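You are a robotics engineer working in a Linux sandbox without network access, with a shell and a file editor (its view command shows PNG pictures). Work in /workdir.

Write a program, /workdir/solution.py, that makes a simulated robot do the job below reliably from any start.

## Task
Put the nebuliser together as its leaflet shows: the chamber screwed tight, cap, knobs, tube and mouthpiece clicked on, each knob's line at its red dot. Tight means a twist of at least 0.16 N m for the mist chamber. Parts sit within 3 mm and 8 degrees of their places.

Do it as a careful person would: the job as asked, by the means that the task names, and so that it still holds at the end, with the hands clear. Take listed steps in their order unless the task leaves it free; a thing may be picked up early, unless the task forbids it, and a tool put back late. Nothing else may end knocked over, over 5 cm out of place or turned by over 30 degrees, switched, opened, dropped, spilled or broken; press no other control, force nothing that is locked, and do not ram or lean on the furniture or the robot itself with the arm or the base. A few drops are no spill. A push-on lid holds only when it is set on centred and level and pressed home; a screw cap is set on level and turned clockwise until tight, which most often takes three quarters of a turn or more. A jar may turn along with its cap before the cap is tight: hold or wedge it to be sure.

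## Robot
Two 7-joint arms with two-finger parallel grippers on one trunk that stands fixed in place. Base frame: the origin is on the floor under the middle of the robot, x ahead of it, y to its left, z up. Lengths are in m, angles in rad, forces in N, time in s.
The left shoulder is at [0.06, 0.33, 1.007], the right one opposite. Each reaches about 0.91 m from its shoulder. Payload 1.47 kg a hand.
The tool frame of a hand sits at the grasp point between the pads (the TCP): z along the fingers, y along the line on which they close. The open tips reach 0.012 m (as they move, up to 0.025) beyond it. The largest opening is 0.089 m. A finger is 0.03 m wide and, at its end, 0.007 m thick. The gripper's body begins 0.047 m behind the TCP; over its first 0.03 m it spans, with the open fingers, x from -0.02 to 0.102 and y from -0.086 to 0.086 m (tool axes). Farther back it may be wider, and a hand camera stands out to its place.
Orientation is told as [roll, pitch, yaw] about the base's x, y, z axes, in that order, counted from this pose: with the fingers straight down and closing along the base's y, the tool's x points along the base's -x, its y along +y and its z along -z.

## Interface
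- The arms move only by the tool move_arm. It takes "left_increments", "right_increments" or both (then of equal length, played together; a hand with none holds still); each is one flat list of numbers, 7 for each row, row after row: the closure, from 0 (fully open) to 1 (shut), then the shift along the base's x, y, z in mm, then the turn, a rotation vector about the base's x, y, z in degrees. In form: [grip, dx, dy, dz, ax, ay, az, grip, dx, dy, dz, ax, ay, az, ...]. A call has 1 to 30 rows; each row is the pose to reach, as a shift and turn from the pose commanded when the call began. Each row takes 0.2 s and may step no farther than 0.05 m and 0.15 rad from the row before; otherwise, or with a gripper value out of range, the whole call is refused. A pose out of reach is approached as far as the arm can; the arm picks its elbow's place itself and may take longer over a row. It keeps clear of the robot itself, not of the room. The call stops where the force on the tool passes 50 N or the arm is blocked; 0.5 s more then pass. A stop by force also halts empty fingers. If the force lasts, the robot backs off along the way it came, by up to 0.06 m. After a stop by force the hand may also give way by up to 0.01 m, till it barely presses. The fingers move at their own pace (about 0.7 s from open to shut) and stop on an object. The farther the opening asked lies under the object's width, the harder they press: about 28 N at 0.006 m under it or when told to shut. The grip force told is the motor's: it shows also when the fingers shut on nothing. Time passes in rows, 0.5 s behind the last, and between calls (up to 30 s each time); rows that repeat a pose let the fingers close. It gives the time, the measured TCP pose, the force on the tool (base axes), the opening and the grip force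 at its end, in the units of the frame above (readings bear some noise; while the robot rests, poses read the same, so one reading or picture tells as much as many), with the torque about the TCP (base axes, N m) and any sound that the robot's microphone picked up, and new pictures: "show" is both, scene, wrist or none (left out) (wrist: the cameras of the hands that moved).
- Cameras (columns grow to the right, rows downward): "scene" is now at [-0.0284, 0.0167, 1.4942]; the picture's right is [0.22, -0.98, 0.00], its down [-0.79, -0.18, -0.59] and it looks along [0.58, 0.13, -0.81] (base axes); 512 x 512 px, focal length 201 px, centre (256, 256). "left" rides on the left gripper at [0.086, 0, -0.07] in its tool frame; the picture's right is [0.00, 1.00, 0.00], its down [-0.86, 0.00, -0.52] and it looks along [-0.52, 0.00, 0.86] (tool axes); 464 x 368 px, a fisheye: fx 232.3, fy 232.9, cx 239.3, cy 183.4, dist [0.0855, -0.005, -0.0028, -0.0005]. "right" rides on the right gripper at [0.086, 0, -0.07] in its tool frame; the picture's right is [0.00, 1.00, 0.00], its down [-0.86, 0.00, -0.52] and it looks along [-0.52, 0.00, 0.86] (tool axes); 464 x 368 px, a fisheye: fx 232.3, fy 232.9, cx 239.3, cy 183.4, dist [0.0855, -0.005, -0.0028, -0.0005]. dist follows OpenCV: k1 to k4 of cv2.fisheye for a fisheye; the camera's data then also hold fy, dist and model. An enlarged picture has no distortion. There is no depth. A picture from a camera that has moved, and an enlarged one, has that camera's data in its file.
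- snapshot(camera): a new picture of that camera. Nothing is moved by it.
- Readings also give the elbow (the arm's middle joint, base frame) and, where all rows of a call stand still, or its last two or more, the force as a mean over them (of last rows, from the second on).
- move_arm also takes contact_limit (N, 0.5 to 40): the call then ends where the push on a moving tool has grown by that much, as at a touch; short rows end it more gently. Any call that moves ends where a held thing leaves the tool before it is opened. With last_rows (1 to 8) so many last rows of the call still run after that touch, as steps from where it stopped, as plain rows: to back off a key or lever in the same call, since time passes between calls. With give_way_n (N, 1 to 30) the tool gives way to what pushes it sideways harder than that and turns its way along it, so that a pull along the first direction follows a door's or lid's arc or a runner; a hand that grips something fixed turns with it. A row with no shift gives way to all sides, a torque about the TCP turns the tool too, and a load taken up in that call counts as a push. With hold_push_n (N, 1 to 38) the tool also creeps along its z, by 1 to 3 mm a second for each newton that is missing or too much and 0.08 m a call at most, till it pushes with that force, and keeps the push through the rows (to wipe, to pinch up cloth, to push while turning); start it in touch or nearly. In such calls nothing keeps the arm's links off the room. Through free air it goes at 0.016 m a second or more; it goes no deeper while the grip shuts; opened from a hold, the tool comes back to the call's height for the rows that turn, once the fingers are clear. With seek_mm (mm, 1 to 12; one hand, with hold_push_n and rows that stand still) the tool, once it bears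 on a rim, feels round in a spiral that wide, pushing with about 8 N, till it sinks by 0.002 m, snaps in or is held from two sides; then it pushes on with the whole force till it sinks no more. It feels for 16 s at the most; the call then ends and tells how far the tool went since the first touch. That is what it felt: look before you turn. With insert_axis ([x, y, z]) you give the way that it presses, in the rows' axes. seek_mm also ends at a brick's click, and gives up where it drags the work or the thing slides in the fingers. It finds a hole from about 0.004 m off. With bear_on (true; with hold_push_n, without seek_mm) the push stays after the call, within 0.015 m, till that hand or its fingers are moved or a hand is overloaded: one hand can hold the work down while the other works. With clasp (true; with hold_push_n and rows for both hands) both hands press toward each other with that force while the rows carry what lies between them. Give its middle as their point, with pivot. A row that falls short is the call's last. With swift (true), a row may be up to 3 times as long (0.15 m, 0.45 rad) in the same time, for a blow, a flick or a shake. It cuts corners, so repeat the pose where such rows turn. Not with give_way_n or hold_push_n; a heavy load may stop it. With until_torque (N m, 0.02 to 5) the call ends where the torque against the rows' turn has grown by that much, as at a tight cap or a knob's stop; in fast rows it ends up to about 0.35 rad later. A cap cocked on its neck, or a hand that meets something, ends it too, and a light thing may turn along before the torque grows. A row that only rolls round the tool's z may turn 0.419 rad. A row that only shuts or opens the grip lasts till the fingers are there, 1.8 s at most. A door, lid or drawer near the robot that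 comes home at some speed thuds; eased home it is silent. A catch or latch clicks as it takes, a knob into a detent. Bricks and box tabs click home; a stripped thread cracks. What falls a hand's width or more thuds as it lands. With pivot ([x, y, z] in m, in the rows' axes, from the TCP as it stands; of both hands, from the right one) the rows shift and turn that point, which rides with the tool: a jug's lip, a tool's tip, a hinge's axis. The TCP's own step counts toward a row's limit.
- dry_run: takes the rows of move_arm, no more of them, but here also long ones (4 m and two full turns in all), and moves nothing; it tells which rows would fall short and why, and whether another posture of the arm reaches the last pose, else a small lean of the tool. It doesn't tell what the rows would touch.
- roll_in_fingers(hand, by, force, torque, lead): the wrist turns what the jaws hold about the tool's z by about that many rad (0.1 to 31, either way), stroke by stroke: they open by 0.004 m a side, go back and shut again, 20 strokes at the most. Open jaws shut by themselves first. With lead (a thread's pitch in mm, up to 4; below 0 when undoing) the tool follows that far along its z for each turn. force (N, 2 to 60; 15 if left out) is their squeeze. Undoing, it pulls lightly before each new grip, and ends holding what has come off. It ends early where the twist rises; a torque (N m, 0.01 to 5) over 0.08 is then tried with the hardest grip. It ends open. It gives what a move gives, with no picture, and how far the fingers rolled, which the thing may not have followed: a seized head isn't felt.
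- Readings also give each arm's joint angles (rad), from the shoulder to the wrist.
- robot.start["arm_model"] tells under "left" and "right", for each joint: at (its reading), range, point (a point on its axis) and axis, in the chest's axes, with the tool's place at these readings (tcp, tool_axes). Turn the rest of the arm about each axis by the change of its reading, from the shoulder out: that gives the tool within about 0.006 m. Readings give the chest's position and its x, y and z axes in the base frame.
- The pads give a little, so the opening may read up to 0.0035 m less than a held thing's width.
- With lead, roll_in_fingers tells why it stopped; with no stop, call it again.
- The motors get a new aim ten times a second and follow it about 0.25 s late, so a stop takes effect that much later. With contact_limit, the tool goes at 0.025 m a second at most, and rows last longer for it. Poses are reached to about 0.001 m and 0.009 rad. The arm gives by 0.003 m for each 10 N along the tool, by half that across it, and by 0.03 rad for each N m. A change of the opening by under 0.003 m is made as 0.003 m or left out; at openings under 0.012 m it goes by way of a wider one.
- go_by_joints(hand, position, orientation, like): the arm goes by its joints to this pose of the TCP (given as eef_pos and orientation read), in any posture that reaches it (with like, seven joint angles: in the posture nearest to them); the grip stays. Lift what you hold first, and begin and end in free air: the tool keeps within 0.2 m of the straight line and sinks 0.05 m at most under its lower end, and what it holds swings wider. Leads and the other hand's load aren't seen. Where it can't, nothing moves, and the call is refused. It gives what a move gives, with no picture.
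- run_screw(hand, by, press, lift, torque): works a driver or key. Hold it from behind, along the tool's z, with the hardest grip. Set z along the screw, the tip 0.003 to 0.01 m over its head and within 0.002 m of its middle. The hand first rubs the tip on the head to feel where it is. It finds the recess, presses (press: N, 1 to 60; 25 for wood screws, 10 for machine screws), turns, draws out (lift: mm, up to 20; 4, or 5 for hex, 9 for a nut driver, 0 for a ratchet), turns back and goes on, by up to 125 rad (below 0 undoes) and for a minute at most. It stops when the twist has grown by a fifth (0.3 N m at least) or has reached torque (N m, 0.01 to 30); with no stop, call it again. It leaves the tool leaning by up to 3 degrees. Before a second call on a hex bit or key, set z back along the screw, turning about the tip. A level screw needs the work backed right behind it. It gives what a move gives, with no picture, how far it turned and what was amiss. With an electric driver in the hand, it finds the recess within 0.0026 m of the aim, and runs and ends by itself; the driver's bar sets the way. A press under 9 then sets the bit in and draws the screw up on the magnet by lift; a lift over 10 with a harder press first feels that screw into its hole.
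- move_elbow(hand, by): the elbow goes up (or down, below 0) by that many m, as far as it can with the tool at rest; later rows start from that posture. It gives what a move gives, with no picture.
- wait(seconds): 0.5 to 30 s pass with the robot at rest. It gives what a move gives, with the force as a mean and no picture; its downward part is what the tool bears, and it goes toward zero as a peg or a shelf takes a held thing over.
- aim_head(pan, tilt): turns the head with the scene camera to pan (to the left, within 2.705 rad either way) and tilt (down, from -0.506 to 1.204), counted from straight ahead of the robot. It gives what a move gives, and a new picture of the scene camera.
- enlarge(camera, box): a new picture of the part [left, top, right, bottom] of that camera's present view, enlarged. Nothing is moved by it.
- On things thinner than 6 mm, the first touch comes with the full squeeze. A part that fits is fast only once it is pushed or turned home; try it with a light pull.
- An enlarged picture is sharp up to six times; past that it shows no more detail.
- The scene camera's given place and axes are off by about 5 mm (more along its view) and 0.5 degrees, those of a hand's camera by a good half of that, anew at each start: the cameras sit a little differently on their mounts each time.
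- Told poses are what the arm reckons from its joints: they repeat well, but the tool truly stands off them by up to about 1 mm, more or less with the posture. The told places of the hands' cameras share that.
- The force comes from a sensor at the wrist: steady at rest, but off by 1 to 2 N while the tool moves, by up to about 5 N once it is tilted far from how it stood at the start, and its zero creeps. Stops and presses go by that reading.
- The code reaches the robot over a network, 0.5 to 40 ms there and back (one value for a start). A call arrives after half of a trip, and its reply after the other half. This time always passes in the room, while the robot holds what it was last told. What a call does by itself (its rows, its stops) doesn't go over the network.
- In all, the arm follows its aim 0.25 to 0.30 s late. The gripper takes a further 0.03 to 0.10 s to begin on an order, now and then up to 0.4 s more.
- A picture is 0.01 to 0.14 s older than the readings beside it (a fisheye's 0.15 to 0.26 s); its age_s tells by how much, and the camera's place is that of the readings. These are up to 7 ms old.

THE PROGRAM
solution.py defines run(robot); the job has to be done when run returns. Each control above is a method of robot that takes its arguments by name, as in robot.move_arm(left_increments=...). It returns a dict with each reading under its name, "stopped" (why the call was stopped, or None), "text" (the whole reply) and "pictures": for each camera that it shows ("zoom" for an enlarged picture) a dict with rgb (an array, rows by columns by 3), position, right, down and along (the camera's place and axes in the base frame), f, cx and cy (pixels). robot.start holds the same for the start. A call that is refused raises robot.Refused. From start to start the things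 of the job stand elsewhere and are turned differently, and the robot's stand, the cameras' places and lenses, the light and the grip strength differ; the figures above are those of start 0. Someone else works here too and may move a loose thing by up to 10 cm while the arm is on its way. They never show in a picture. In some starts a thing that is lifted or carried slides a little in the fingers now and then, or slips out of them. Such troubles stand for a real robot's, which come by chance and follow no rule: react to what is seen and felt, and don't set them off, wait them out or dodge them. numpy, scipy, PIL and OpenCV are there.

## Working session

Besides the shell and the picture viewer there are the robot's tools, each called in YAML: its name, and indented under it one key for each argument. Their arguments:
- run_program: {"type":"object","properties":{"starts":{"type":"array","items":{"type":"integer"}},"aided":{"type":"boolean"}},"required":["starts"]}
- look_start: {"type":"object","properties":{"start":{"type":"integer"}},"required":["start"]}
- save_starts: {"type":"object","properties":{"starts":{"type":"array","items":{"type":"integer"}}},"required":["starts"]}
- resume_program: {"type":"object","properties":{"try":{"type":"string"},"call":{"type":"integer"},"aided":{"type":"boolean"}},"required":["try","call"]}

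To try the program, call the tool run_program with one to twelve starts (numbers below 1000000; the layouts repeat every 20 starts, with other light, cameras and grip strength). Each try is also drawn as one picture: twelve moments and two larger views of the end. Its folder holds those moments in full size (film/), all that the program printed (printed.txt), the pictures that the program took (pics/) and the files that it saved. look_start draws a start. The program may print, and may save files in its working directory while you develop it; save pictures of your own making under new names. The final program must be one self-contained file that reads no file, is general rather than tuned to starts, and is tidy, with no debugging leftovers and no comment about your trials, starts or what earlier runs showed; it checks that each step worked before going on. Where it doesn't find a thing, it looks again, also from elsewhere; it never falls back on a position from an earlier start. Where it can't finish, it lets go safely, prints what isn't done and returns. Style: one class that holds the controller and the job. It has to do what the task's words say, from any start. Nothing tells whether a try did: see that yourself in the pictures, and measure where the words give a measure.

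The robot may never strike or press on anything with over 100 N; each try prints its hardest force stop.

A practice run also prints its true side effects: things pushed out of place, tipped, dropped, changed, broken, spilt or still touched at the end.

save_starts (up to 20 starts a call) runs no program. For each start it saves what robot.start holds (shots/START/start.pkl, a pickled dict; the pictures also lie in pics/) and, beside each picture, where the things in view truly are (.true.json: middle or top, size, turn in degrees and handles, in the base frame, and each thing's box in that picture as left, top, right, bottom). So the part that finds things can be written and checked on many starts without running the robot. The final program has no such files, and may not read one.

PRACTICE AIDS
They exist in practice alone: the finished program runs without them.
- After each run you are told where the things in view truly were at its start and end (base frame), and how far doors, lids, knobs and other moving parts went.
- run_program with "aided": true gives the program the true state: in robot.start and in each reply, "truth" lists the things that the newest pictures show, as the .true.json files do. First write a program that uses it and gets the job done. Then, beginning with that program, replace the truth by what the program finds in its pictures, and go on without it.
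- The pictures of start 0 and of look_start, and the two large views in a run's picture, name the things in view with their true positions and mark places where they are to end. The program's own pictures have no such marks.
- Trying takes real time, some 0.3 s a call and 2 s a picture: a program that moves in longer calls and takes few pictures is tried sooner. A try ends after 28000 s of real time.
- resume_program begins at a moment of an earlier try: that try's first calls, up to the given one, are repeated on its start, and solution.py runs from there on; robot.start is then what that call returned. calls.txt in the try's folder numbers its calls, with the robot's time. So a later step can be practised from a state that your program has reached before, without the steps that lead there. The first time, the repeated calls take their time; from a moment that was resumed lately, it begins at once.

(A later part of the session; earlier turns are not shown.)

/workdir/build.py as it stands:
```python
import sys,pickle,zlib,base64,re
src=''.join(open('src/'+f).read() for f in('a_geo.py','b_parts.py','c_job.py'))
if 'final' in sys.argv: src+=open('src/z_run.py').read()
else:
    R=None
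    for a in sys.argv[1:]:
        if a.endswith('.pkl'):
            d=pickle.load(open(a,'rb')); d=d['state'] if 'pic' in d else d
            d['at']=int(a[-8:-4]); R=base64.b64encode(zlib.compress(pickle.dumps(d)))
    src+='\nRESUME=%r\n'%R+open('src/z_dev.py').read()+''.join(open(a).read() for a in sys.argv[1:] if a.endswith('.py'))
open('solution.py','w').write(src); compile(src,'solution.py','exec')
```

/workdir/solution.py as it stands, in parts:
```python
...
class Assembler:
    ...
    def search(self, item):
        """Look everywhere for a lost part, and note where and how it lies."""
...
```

View /tmp/m.png

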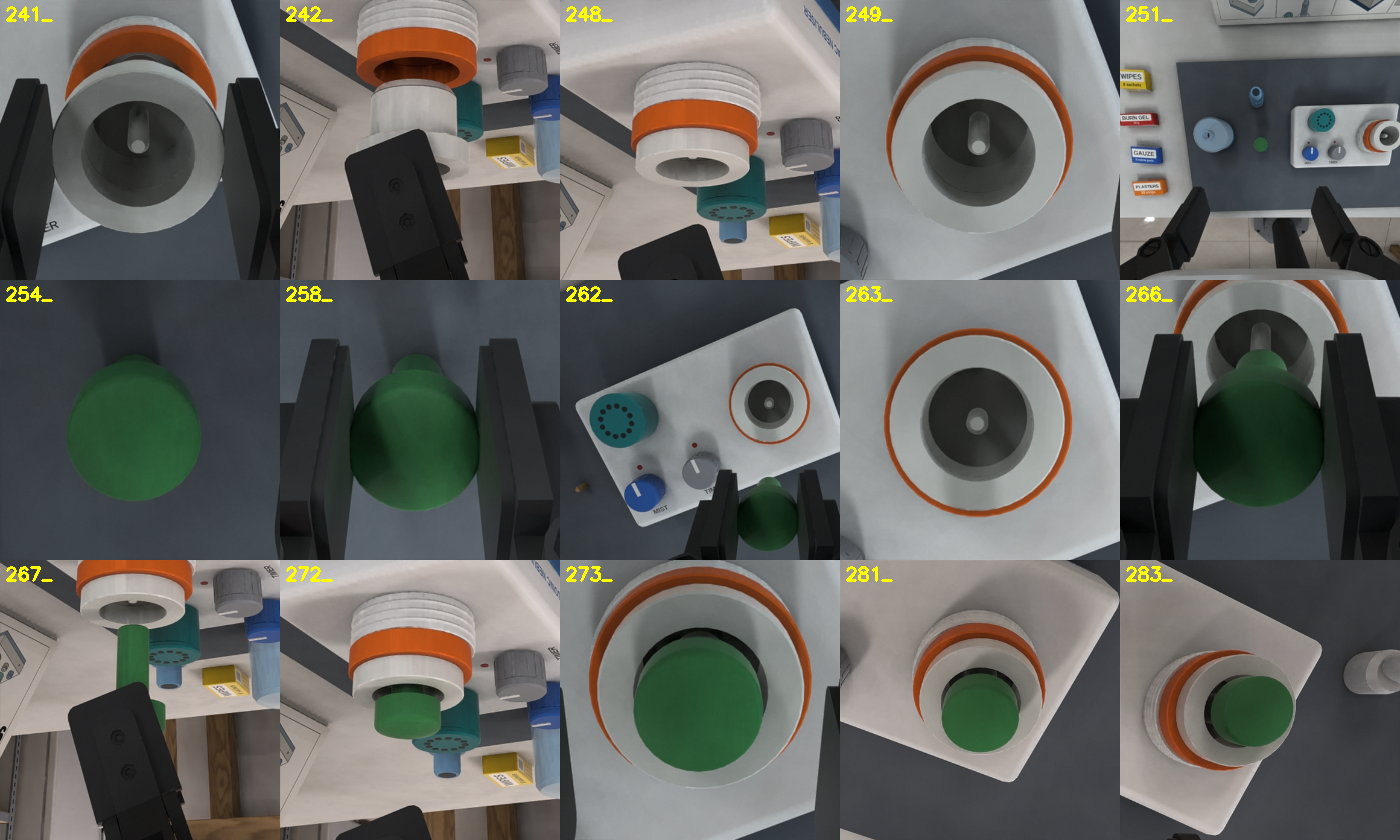

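run_program:
  starts: [5200,5321,5442,5563,5684,5705,5826,5947,6068,6189]

```text
start 5200: the program ran to its end; ended at 826 s after 467 calls; force stops 0; side effects: none; picture: runs/031_start5200/film.png
truly, at the start (base frame, m): nebuliser base middle [0.679, 0.019, 0.785], turned -90.0 degrees; cup holder ring middle [0.585, 0.169, 0.758], turned -90.0 degrees; medicine cup middle [0.586, 0.254, 0.766], turned -90.0 degrees; green baffle middle [0.67, 0.169, 0.773], turned -90.0 degrees; air filter middle [0.668, -0.131, 0.761], turned -90.0 degrees; mist chamber middle [0.691, 0.253, 0.791], turned -90.0 degrees; ribbed tube middle [0.755, 0.173, 0.782], turned -90.0 degrees; mouthpiece middle [0.748, -0.132, 0.775], turned -90.0 degrees; filter cap middle [0.668, -0.201, 0.763], turned -90.0 degrees; mist knob middle [0.588, -0.131, 0.759], turned -90.0 degrees; timer knob middle [0.588, -0.201, 0.759], turned -90.0 degrees; plaster pack middle [0.565, 0.42, 0.748], turned -87.0 degrees; folded green t-shirt middle [0.661, -0.425, 0.771], turned -89.0 degrees; gauze pack middle [0.64, 0.415, 0.748], turned -94.0 degrees; nebuliser parts board middle [0.669, 0.019, 0.751], turned -90.0 degrees; folded green t-shirt middle [0.66, -0.434, 0.75], turned -91.0 degrees
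truly, at the end (base frame, m): nebuliser base middle [0.678, 0.018, 0.785], turned -91.0 degrees; cup holder ring middle [0.677, -0.027, 0.821], turned -92.0 degrees; medicine cup middle [0.676, -0.028, 0.822], turned -92.0 degrees; green baffle middle [0.676, -0.028, 0.832], turned -91.0 degrees; air filter middle [0.707, 0.067, 0.813], turned -91.0 degrees; mist chamber middle [0.677, -0.027, 0.843], turned -91.0 degrees; ribbed tube middle [0.677, -0.027, 0.898], turned -90.0 degrees; mouthpiece middle [0.677, -0.027, 0.939], turned -91.0 degrees; filter cap middle [0.707, 0.068, 0.816], turned -91.0 degrees; mist knob middle [0.653, 0.083, 0.812], turned -91.0 degrees; timer knob middle [0.652, 0.037, 0.812], turned -90.0 degrees; folded green t-shirt middle [0.661, -0.425, 0.771], turned -89.0 degrees; gauze pack middle [0.64, 0.415, 0.748], turned -94.0 degrees; folded green t-shirt middle [0.66, -0.434, 0.75], turned -91.0 degrees; plaster pack middle [0.565, 0.42, 0.748], turned -87.0 degrees; ointment pack middle [0.715, 0.42, 0.748], turned -88.0 degrees
The nebuliser is put together.

start 5321: the program ran to its end; ended at 816 s after 458 calls; force stops 0; side effects: none; picture: runs/031_start5321/film.png
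truly, at the start (base frame, m): nebuliser base middle [0.684, 0.032, 0.785], turned -91.0 degrees; cup holder ring middle [0.59, 0.183, 0.758], turned -91.0 degrees; medicine cup middle [0.591, 0.268, 0.766], turned -91.0 degrees; green baffle middle [0.675, 0.182, 0.773], turned -91.0 degrees; air filter middle [0.672, -0.118, 0.761], turned -91.0 degrees; mist chamber middle [0.696, 0.267, 0.791], turned -91.0 degrees; ribbed tube middle [0.76, 0.186, 0.782], turned -91.0 degrees; mouthpiece middle [0.752, -0.118, 0.775], turned -91.0 degrees; filter cap middle [0.672, -0.188, 0.763], turned -91.0 degrees; mist knob middle [0.592, -0.117, 0.759], turned -91.0 degrees; timer knob middle [0.592, -0.187, 0.759], turned -91.0 degrees; plaster pack middle [0.565, 0.42, 0.748], turned -87.0 degrees; gauze pack middle [0.64, 0.415, 0.748], turned -94.0 degrees; folded green t-shirt middle [0.661, -0.425, 0.771], turned -89.0 degrees; nebuliser parts board middle [0.674, 0.032, 0.751], turned -91.0 degrees; folded green t-shirt middle [0.66, -0.434, 0.75], turned -91.0 degrees
truly, at the end (base frame, m): nebuliser base middle [0.684, 0.032, 0.785], turned -91.0 degrees; cup holder ring middle [0.684, -0.012, 0.821], turned -91.0 degrees; medicine cup middle [0.684, -0.012, 0.822], turned -91.0 degrees; green baffle middle [0.684, -0.012, 0.832], turned -90.0 degrees; air filter middle [0.712, 0.082, 0.813], turned -90.0 degrees; mist chamber middle [0.683, -0.013, 0.843], turned -91.0 degrees; ribbed tube middle [0.683, -0.013, 0.898], turned -90.0 degrees; mouthpiece middle [0.683, -0.013, 0.939], turned -91.0 degrees; filter cap middle [0.712, 0.082, 0.816], turned -90.0 degrees; mist knob middle [0.659, 0.097, 0.812], turned -92.0 degrees; timer knob middle [0.658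, 0.051, 0.812], turned -91.0 degrees; folded green t-shirt middle [0.661, -0.425, 0.771], turned -89.0 degrees; gauze pack middle [0.64, 0.415, 0.748], turned -94.0 degrees; folded green t-shirt middle [0.66, -0.434, 0.75], turned -91.0 degrees; plaster pack middle [0.565, 0.42, 0.748], turned -87.0 degrees; ointment pack middle [0.715, 0.42, 0.748], turned -88.0 degrees
The nebuliser is put together.

start 5442: the program ran to its end; ended at 997 s after 574 calls; force stops 0; side effects: none; picture: runs/031_start5442/film.png
truly, at the start (base frame, m): nebuliser base middle [0.69, 0.02, 0.785], turned -90.0 degrees; cup holder ring middle [0.595, 0.17, 0.758], turned -90.0 degrees; medicine cup middle [0.595, 0.255, 0.766], turned -90.0 degrees; green baffle middle [0.68, 0.17, 0.773], turned -90.0 degrees; air filter middle [0.68, -0.13, 0.761], turned -90.0 degrees; mist chamber middle [0.7, 0.255, 0.791], turned -90.0 degrees; ribbed tube middle [0.765, 0.175, 0.782], turned -90.0 degrees; mouthpiece middle [0.76, -0.13, 0.775], turned -90.0 degrees; filter cap middle [0.68, -0.2, 0.763], turned -90.0 degrees; mist knob middle [0.6, -0.13, 0.759], turned -90.0 degrees; timer knob middle [0.6, -0.2, 0.759], turned -90.0 degrees; nebuliser parts board middle [0.68, 0.02, 0.751], turned -90.0 degrees; plaster pack middle [0.565, 0.42, 0.748], turned -87.0 degrees
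truly, at the end (base frame, m): nebuliser base middle [0.689, 0.02, 0.785], turned -90.0 degrees; cup holder ring middle [0.69, -0.025, 0.821], turned -91.0 degrees; medicine cup middle [0.69, -0.025, 0.822], turned -91.0 degrees; green baffle middle [0.69, -0.025, 0.832], turned -90.0 degrees; air filter middle [0.718, 0.069, 0.813], turned -71.0 degrees; mist chamber middle [0.689, -0.025, 0.843], turned -90.0 degrees; ribbed tube middle [0.689, -0.025, 0.898], turned -89.0 degrees; mouthpiece middle [0.689, -0.025, 0.939], turned -90.0 degrees; filter cap middle [0.718, 0.069, 0.816], turned -91.0 degrees; mist knob middle [0.664, 0.084, 0.812], turned -91.0 degrees; timer knob middle [0.664, 0.038, 0.812], turned -90.0 degrees; folded green t-shirt middle [0.661, -0.425, 0.771], turned -89.0 degrees; gauze pack middle [0.64, 0.415, 0.748], turned -94.0 degrees; folded green t-shirt middle [0.66, -0.433, 0.75], turned -91.0 degrees; plaster pack middle [0.565, 0.42, 0.748], turned -87.0 degrees; ointment pack middle [0.715, 0.42, 0.748], turned -88.0 degrees
Trouble: the air filter does not go on.
The nebuliser is put together.

start 5563: the program ran to its end; ended at 855 s after 493 calls; force stops 1, the hardest at 50 N; side effects: none; picture: runs/031_start5563/film.png
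truly, at the start (base frame, m): nebuliser base middle [0.696, 0.025, 0.785], turned -87.0 degrees; cup holder ring middle [0.593, 0.17, 0.758], turned -87.0 degrees; medicine cup middle [0.589, 0.255, 0.766], turned -87.0 degrees; green baffle middle [0.678, 0.175, 0.773], turned -87.0 degrees; air filter middle [0.694, -0.125, 0.761], turned -87.0 degrees; mist chamber middle [0.694, 0.261, 0.791], turned -87.0 degrees; ribbed tube middle [0.763, 0.184, 0.782], turned -87.0 degrees; mouthpiece middle [0.773, -0.121, 0.775], turned -87.0 degrees; filter cap middle [0.697, -0.195, 0.763], turned -87.0 degrees; mist knob middle [0.614, -0.129, 0.759], turned -87.0 degrees; timer knob middle [0.617, -0.199, 0.759], turned -87.0 degrees; plaster pack middle [0.565, 0.42, 0.748], turned -87.0 degrees; folded green t-shirt middle [0.661, -0.425, 0.771], turned -89.0 degrees; gauze pack middle [0.64, 0.415, 0.748], turned -94.0 degrees; folded green t-shirt middle [0.66, -0.434, 0.75], turned -91.0 degrees; nebuliser parts board middle [0.686, 0.025, 0.751], turned -87.0 degrees
truly, at the end (base frame, m): nebuliser base middle [0.698, 0.026, 0.785], turned -89.0 degrees; cup holder ring middle [0.698, -0.019, 0.821], turned -89.0 degrees; medicine cup middle [0.698, -0.02, 0.822], turned -89.0 degrees; green baffle middle [0.698, -0.019, 0.832], turned -88.0 degrees; air filter middle [0.725, 0.076, 0.813], turned -88.0 degrees; mist chamber middle [0.699, -0.019, 0.843], turned -89.0 degrees; ribbed tube middle [0.699, -0.019, 0.898], turned -85.0 degrees; mouthpiece middle [0.699, -0.019, 0.939], turned -89.0 degrees; filter cap middle [0.725, 0.076, 0.816], turned -88.0 degrees; mist knob middle [0.671, 0.089, 0.812], turned -91.0 degrees; timer knob middle [0.672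, 0.043, 0.812], turned -89.0 degrees; folded green t-shirt middle [0.661, -0.425, 0.771], turned -89.0 degrees; gauze pack middle [0.64, 0.415, 0.748], turned -94.0 degrees; folded green t-shirt middle [0.66, -0.434, 0.75], turned -91.0 degrees; plaster pack middle [0.565, 0.42, 0.748], turned -87.0 degrees; ointment pack middle [0.715, 0.42, 0.748], turned -88.0 degrees
The nebuliser is put together.

start 5684: the program ran to its end; ended at 861 s after 494 calls; force stops 0; side effects: none; picture: runs/031_start5684/film.png
truly, at the start (base frame, m): nebuliser base middle [0.694, 0.04, 0.785], turned -88.0 degrees; cup holder ring middle [0.594, 0.187, 0.758], turned -88.0 degrees; medicine cup middle [0.591, 0.272, 0.766], turned -88.0 degrees; green baffle middle [0.679, 0.19, 0.773], turned -88.0 degrees; air filter middle [0.688, -0.11, 0.761], turned -88.0 degrees; mist chamber middle [0.696, 0.275, 0.791], turned -88.0 degrees; ribbed tube middle [0.764, 0.197, 0.782], turned -88.0 degrees; mouthpiece middle [0.768, -0.108, 0.775], turned -88.0 degrees; filter cap middle [0.69, -0.18, 0.763], turned -88.0 degrees; mist knob middle [0.608, -0.113, 0.759], turned -88.0 degrees; timer knob middle [0.61, -0.183, 0.759], turned -88.0 degrees; folded green t-shirt middle [0.661, -0.425, 0.771], turned -89.0 degrees; nebuliser parts board middle [0.684, 0.04, 0.751], turned -88.0 degrees
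truly, at the end (base frame, m): nebuliser base middle [0.694, 0.041, 0.785], turned -90.0 degrees; cup holder ring middle [0.695, -0.004, 0.821], turned -90.0 degrees; medicine cup middle [0.694, -0.005, 0.822], turned -93.0 degrees; green baffle middle [0.694, -0.005, 0.832], turned -88.0 degrees; air filter middle [0.722, 0.091, 0.813], turned -90.0 degrees; mist chamber middle [0.694, -0.004, 0.843], turned -90.0 degrees; ribbed tube middle [0.694, -0.004, 0.898], turned -88.0 degrees; mouthpiece middle [0.694, -0.004, 0.94], turned -89.0 degrees; filter cap middle [0.721, 0.091, 0.816], turned -90.0 degrees; mist knob middle [0.667, 0.105, 0.812], turned -90.0 degrees; timer knob middle [0.668, 0.059, 0.812], turned -90.0 degrees; folded green t-shirt middle [0.661, -0.425, 0.771], turned -89.0 degrees; gauze pack middle [0.64, 0.415, 0.748], turned -94.0 degrees; folded green t-shirt middle [0.66, -0.434, 0.75], turned -91.0 degrees; plaster pack middle [0.565, 0.42, 0.748], turned -87.0 degrees; ointment pack middle [0.715, 0.42, 0.748], turned -88.0 degrees
The nebuliser is put together.

start 5705: the program ran to its end; ended at 873 s after 493 calls; force stops 0; side effects: none; picture: runs/031_start5705/film.png
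truly, at the start (base frame, m): nebuliser base middle [0.69, 0.043, 0.785], turned -86.0 degrees; cup holder ring middle [0.586, 0.187, 0.758], turned -86.0 degrees; medicine cup middle [0.58, 0.271, 0.766], turned -86.0 degrees; green baffle middle [0.671, 0.192, 0.773], turned -86.0 degrees; air filter middle [0.69, -0.107, 0.761], turned -86.0 degrees; mist chamber middle [0.685, 0.278, 0.791], turned -86.0 degrees; ribbed tube middle [0.755, 0.203, 0.782], turned -86.0 degrees; mouthpiece middle [0.77, -0.102, 0.775], turned -86.0 degrees; filter cap middle [0.695, -0.177, 0.763], turned -86.0 degrees; mist knob middle [0.61, -0.112, 0.759], turned -86.0 degrees; timer knob middle [0.615, -0.182, 0.759], turned -86.0 degrees; plaster pack middle [0.565, 0.42, 0.748], turned -87.0 degrees; nebuliser parts board middle [0.68, 0.042, 0.751], turned -86.0 degrees; gauze pack middle [0.64, 0.415, 0.748], turned -94.0 degrees
truly, at the end (base frame, m): nebuliser base middle [0.69, 0.043, 0.785], turned -86.0 degrees; cup holder ring middle [0.693, -0.001, 0.821], turned -87.0 degrees; medicine cup middle [0.693, -0.001, 0.822], turned -87.0 degrees; green baffle middle [0.693, -0.001, 0.832], turned -86.0 degrees; air filter middle [0.715, 0.095, 0.813], turned -86.0 degrees; mist chamber middle [0.693, -0.002, 0.843], turned -86.0 degrees; ribbed tube middle [0.693, -0.002, 0.898], turned -86.0 degrees; mouthpiece middle [0.693, -0.002, 0.939], turned -86.0 degrees; filter cap middle [0.715, 0.095, 0.816], turned -84.0 degrees; mist knob middle [0.66, 0.105, 0.812], turned -86.0 degrees; timer knob middle [0.663, 0.06, 0.812], turned -87.0 degrees; folded green t-shirt middle [0.661, -0.425, 0.771], turned -89.0 degrees; gauze pack middle [0.64, 0.415, 0.748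], turned -94.0 degrees; folded green t-shirt middle [0.66, -0.434, 0.75], turned -91.0 degrees; plaster pack middle [0.565, 0.42, 0.748], turned -87.0 degrees; ointment pack middle [0.715, 0.42, 0.748], turned -88.0 degrees
Trouble: the medicine cup is not where it was.
The nebuliser is put together.

start 5826: the program ran to its end; ended at 839 s after 482 calls; force stops 0; side effects: none; picture: runs/031_start5826/film.png
truly, at the start (base frame, m): nebuliser base middle [0.685, 0.03, 0.785], turned -92.0 degrees; cup holder ring middle [0.595, 0.184, 0.758], turned -92.0 degrees; medicine cup middle [0.598, 0.269, 0.766], turned -92.0 degrees; green baffle middle [0.68, 0.181, 0.773], turned -92.0 degrees; air filter middle [0.67, -0.119, 0.761], turned -92.0 degrees; mist chamber middle [0.703, 0.265, 0.791], turned -92.0 degrees; ribbed tube middle [0.765, 0.183, 0.782], turned -92.0 degrees; mouthpiece middle [0.749, -0.122, 0.775], turned -92.0 degrees; filter cap middle [0.667, -0.189, 0.763], turned -92.0 degrees; mist knob middle [0.59, -0.116, 0.759], turned -92.0 degrees; timer knob middle [0.587, -0.186, 0.759], turned -92.0 degrees; plaster pack middle [0.565, 0.42, 0.748], turned -87.0 degrees; nebuliser parts board middle [0.675, 0.031, 0.751], turned -92.0 degrees; gauze pack middle [0.64, 0.415, 0.748], turned -94.0 degrees
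truly, at the end (base frame, m): nebuliser base middle [0.684, 0.03, 0.785], turned -93.0 degrees; cup holder ring middle [0.682, -0.015, 0.821], turned -96.0 degrees; medicine cup middle [0.681, -0.016, 0.822], turned -93.0 degrees; green baffle middle [0.682, -0.017, 0.832], turned -93.0 degrees; air filter middle [0.714, 0.079, 0.813], turned -93.0 degrees; mist chamber middle [0.681, -0.015, 0.843], turned -93.0 degrees; ribbed tube middle [0.681, -0.015, 0.898], turned -101.0 degrees; mouthpiece middle [0.681, -0.015, 0.939], turned -93.0 degrees; filter cap middle [0.714, 0.079, 0.816], turned -93.0 degrees; mist knob middle [0.661, 0.095, 0.812], turned -92.0 degrees; timer knob middle [0.658, 0.049, 0.812], turned -92.0 degrees; folded green t-shirt middle [0.661, -0.425, 0.771], turned -89.0 degrees; gauze pack middle [0.64, 0.415, 0.748], turned -94.0 degrees; folded green t-shirt middle [0.66, -0.434, 0.75], turned -91.0 degrees; plaster pack middle [0.565, 0.42, 0.748], turned -87.0 degrees; ointment pack middle [0.715, 0.42, 0.748], turned -88.0 degrees
The nebuliser is put together.

start 5947: the program ran to its end; ended at 833 s after 477 calls; force stops 0; side effects: none; picture: runs/031_start5947/film.png
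truly, at the start (base frame, m): nebuliser base middle [0.69, 0.02, 0.785], turned -90.0 degrees; cup holder ring middle [0.595, 0.17, 0.758], turned -90.0 degrees; medicine cup middle [0.595, 0.255, 0.766], turned -90.0 degrees; green baffle middle [0.68, 0.17, 0.773], turned -90.0 degrees; air filter middle [0.68, -0.13, 0.761], turned -90.0 degrees; mist chamber middle [0.7, 0.255, 0.791], turned -90.0 degrees; ribbed tube middle [0.765, 0.175, 0.782], turned -90.0 degrees; mouthpiece middle [0.76, -0.13, 0.775], turned -90.0 degrees; filter cap middle [0.68, -0.2, 0.763], turned -90.0 degrees; mist knob middle [0.6, -0.13, 0.759], turned -90.0 degrees; timer knob middle [0.6, -0.2, 0.759], turned -90.0 degrees; folded green t-shirt middle [0.661, -0.425, 0.771], turned -89.0 degrees
truly, at the end (base frame, m): nebuliser base middle [0.69, 0.02, 0.785], turned -91.0 degrees; cup holder ring middle [0.689, -0.024, 0.821], turned -92.0 degrees; medicine cup middle [0.689, -0.024, 0.822], turned -92.0 degrees; green baffle middle [0.689, -0.024, 0.832], turned -91.0 degrees; mist chamber middle [0.689, -0.025, 0.843], turned -91.0 degrees; ribbed tube middle [0.689, -0.025, 0.898], turned -90.0 degrees; mouthpiece middle [0.689, -0.025, 0.939], turned -91.0 degrees; filter cap middle [0.719, 0.07, 0.816], turned -91.0 degrees; mist knob middle [0.666, 0.085, 0.812], turned -91.0 degrees; timer knob middle [0.665, 0.039, 0.812], turned -91.0 degrees; folded green t-shirt middle [0.661, -0.425, 0.771], turned -89.0 degrees; gauze pack middle [0.64, 0.415, 0.748], turned -94.0 degrees; folded green t-shirt middle [0.66, -0.434, 0.75], turned -91.0 degrees; plaster pack middle [0.565, 0.42, 0.748], turned -87.0 degrees; ointment pack middle [0.715, 0.42, 0.748], turned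 -88.0 degrees; wipe pack middle [0.79, 0.415, 0.748], turned -92.0 degrees
The nebuliser is put together.

start 6068: the program ran to its end; ended at 883 s after 503 calls; force stops 1, the hardest at 50 N; side effects: none; picture: runs/031_start6068/film.png
truly, at the start (base frame, m): nebuliser base middle [0.689, 0.024, 0.785], turned -88.0 degrees; cup holder ring middle [0.59, 0.172, 0.758], turned -88.0 degrees; medicine cup middle [0.588, 0.257, 0.766], turned -88.0 degrees; green baffle middle [0.675, 0.174, 0.773], turned -88.0 degrees; air filter middle [0.683, -0.126, 0.761], turned -88.0 degrees; mist chamber middle [0.693, 0.259, 0.791], turned -88.0 degrees; ribbed tube middle [0.76, 0.181, 0.782], turned -88.0 degrees; mouthpiece middle [0.763, -0.124, 0.775], turned -88.0 degrees; filter cap middle [0.685, -0.196, 0.763], turned -88.0 degrees; mist knob middle [0.603, -0.128, 0.759], turned -88.0 degrees; timer knob middle [0.605, -0.198, 0.759], turned -88.0 degrees; plaster pack middle [0.565, 0.42, 0.748], turned -87.0 degrees; gauze pack middle [0.64, 0.415, 0.748], turned -94.0 degrees
truly, at the end (base frame, m): nebuliser base middle [0.689, 0.024, 0.785], turned -90.0 degrees; cup holder ring middle [0.689, -0.021, 0.821], turned -90.0 degrees; medicine cup middle [0.689, -0.022, 0.822], turned -90.0 degrees; green baffle middle [0.689, -0.022, 0.832], turned -89.0 degrees; mist chamber middle [0.689, -0.021, 0.843], turned -90.0 degrees; ribbed tube middle [0.689, -0.021, 0.898], turned -89.0 degrees; mouthpiece middle [0.689, -0.021, 0.939], turned -89.0 degrees; filter cap middle [0.716, 0.075, 0.816], turned -90.0 degrees; mist knob middle [0.662, 0.088, 0.812], turned -88.0 degrees; timer knob middle [0.662, 0.042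, 0.812], turned -90.0 degrees; folded green t-shirt middle [0.661, -0.425, 0.771], turned -89.0 degrees; gauze pack middle [0.64, 0.415, 0.748], turned -94.0 degrees; folded green t-shirt middle [0.66, -0.434, 0.75], turned -91.0 degrees; plaster pack middle [0.565, 0.42, 0.748], turned -87.0 degrees; ointment pack middle [0.715, 0.42, 0.748], turned -88.0 degrees; wipe pack middle [0.79, 0.415, 0.748], turned -92.0 degrees
The nebuliser is put together.

start 6189: the program ran to its end; ended at 871 s after 494 calls; force stops 1, the hardest at 50 N; side effects: none; picture: runs/031_start6189/film.png
truly, at the start (base frame, m): nebuliser base middle [0.683, 0.024, 0.785], turned -88.0 degrees; cup holder ring middle [0.584, 0.171, 0.758], turned -88.0 degrees; medicine cup middle [0.581, 0.256, 0.766], turned -88.0 degrees; green baffle middle [0.669, 0.174, 0.773], turned -88.0 degrees; air filter middle [0.677, -0.126, 0.761], turned -88.0 degrees; mist chamber middle [0.686, 0.259, 0.791], turned -88.0 degrees; ribbed tube middle [0.753, 0.181, 0.782], turned -88.0 degrees; mouthpiece middle [0.757, -0.124, 0.775], turned -88.0 degrees; filter cap middle [0.679, -0.196, 0.763], turned -88.0 degrees; mist knob middle [0.597, -0.128, 0.759], turned -88.0 degrees; timer knob middle [0.599, -0.198, 0.759], turned -88.0 degrees; plaster pack middle [0.565, 0.42, 0.748], turned -87.0 degrees; nebuliser parts board middle [0.673, 0.024, 0.751], turned -88.0 degrees; gauze pack middle [0.64, 0.415, 0.748], turned -94.0 degrees; folded green t-shirt middle [0.661, -0.425, 0.771], turned -89.0 degrees; folded green t-shirt middle [0.66, -0.434, 0.75], turned -91.0 degrees
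truly, at the end (base frame, m): nebuliser base middle [0.683, 0.024, 0.785], turned -89.0 degrees; cup holder ring middle [0.684, -0.021, 0.821], turned -89.0 degrees; medicine cup middle [0.684, -0.02, 0.822], turned -89.0 degrees; green baffle middle [0.684, -0.02, 0.832], turned -87.0 degrees; mist chamber middle [0.684, -0.021, 0.843], turned -88.0 degrees; ribbed tube middle [0.684, -0.021, 0.898], turned -89.0 degrees; mouthpiece middle [0.684, -0.021, 0.939], turned -88.0 degrees; filter cap middle [0.71, 0.075, 0.816], turned -85.0 degrees; mist knob middle [0.655, 0.087, 0.812], turned -89.0 degrees; timer knob middle [0.656, 0.041, 0.812], turned -88.0 degrees; folded green t-shirt middle [0.661, -0.425, 0.771], turned -89.0 degrees; gauze pack middle [0.64, 0.415, 0.748], turned -94.0 degrees; folded green t-shirt middle [0.66, -0.434, 0.75], turned -91.0 degrees; plaster pack middle [0.565, 0.42, 0.748], turned -87.0 degrees; ointment pack middle [0.715, 0.42, 0.748], turned -88.0 degrees; wipe pack middle [0.79, 0.415, 0.748], turned -92.0 degrees
The nebuliser is put together.
```

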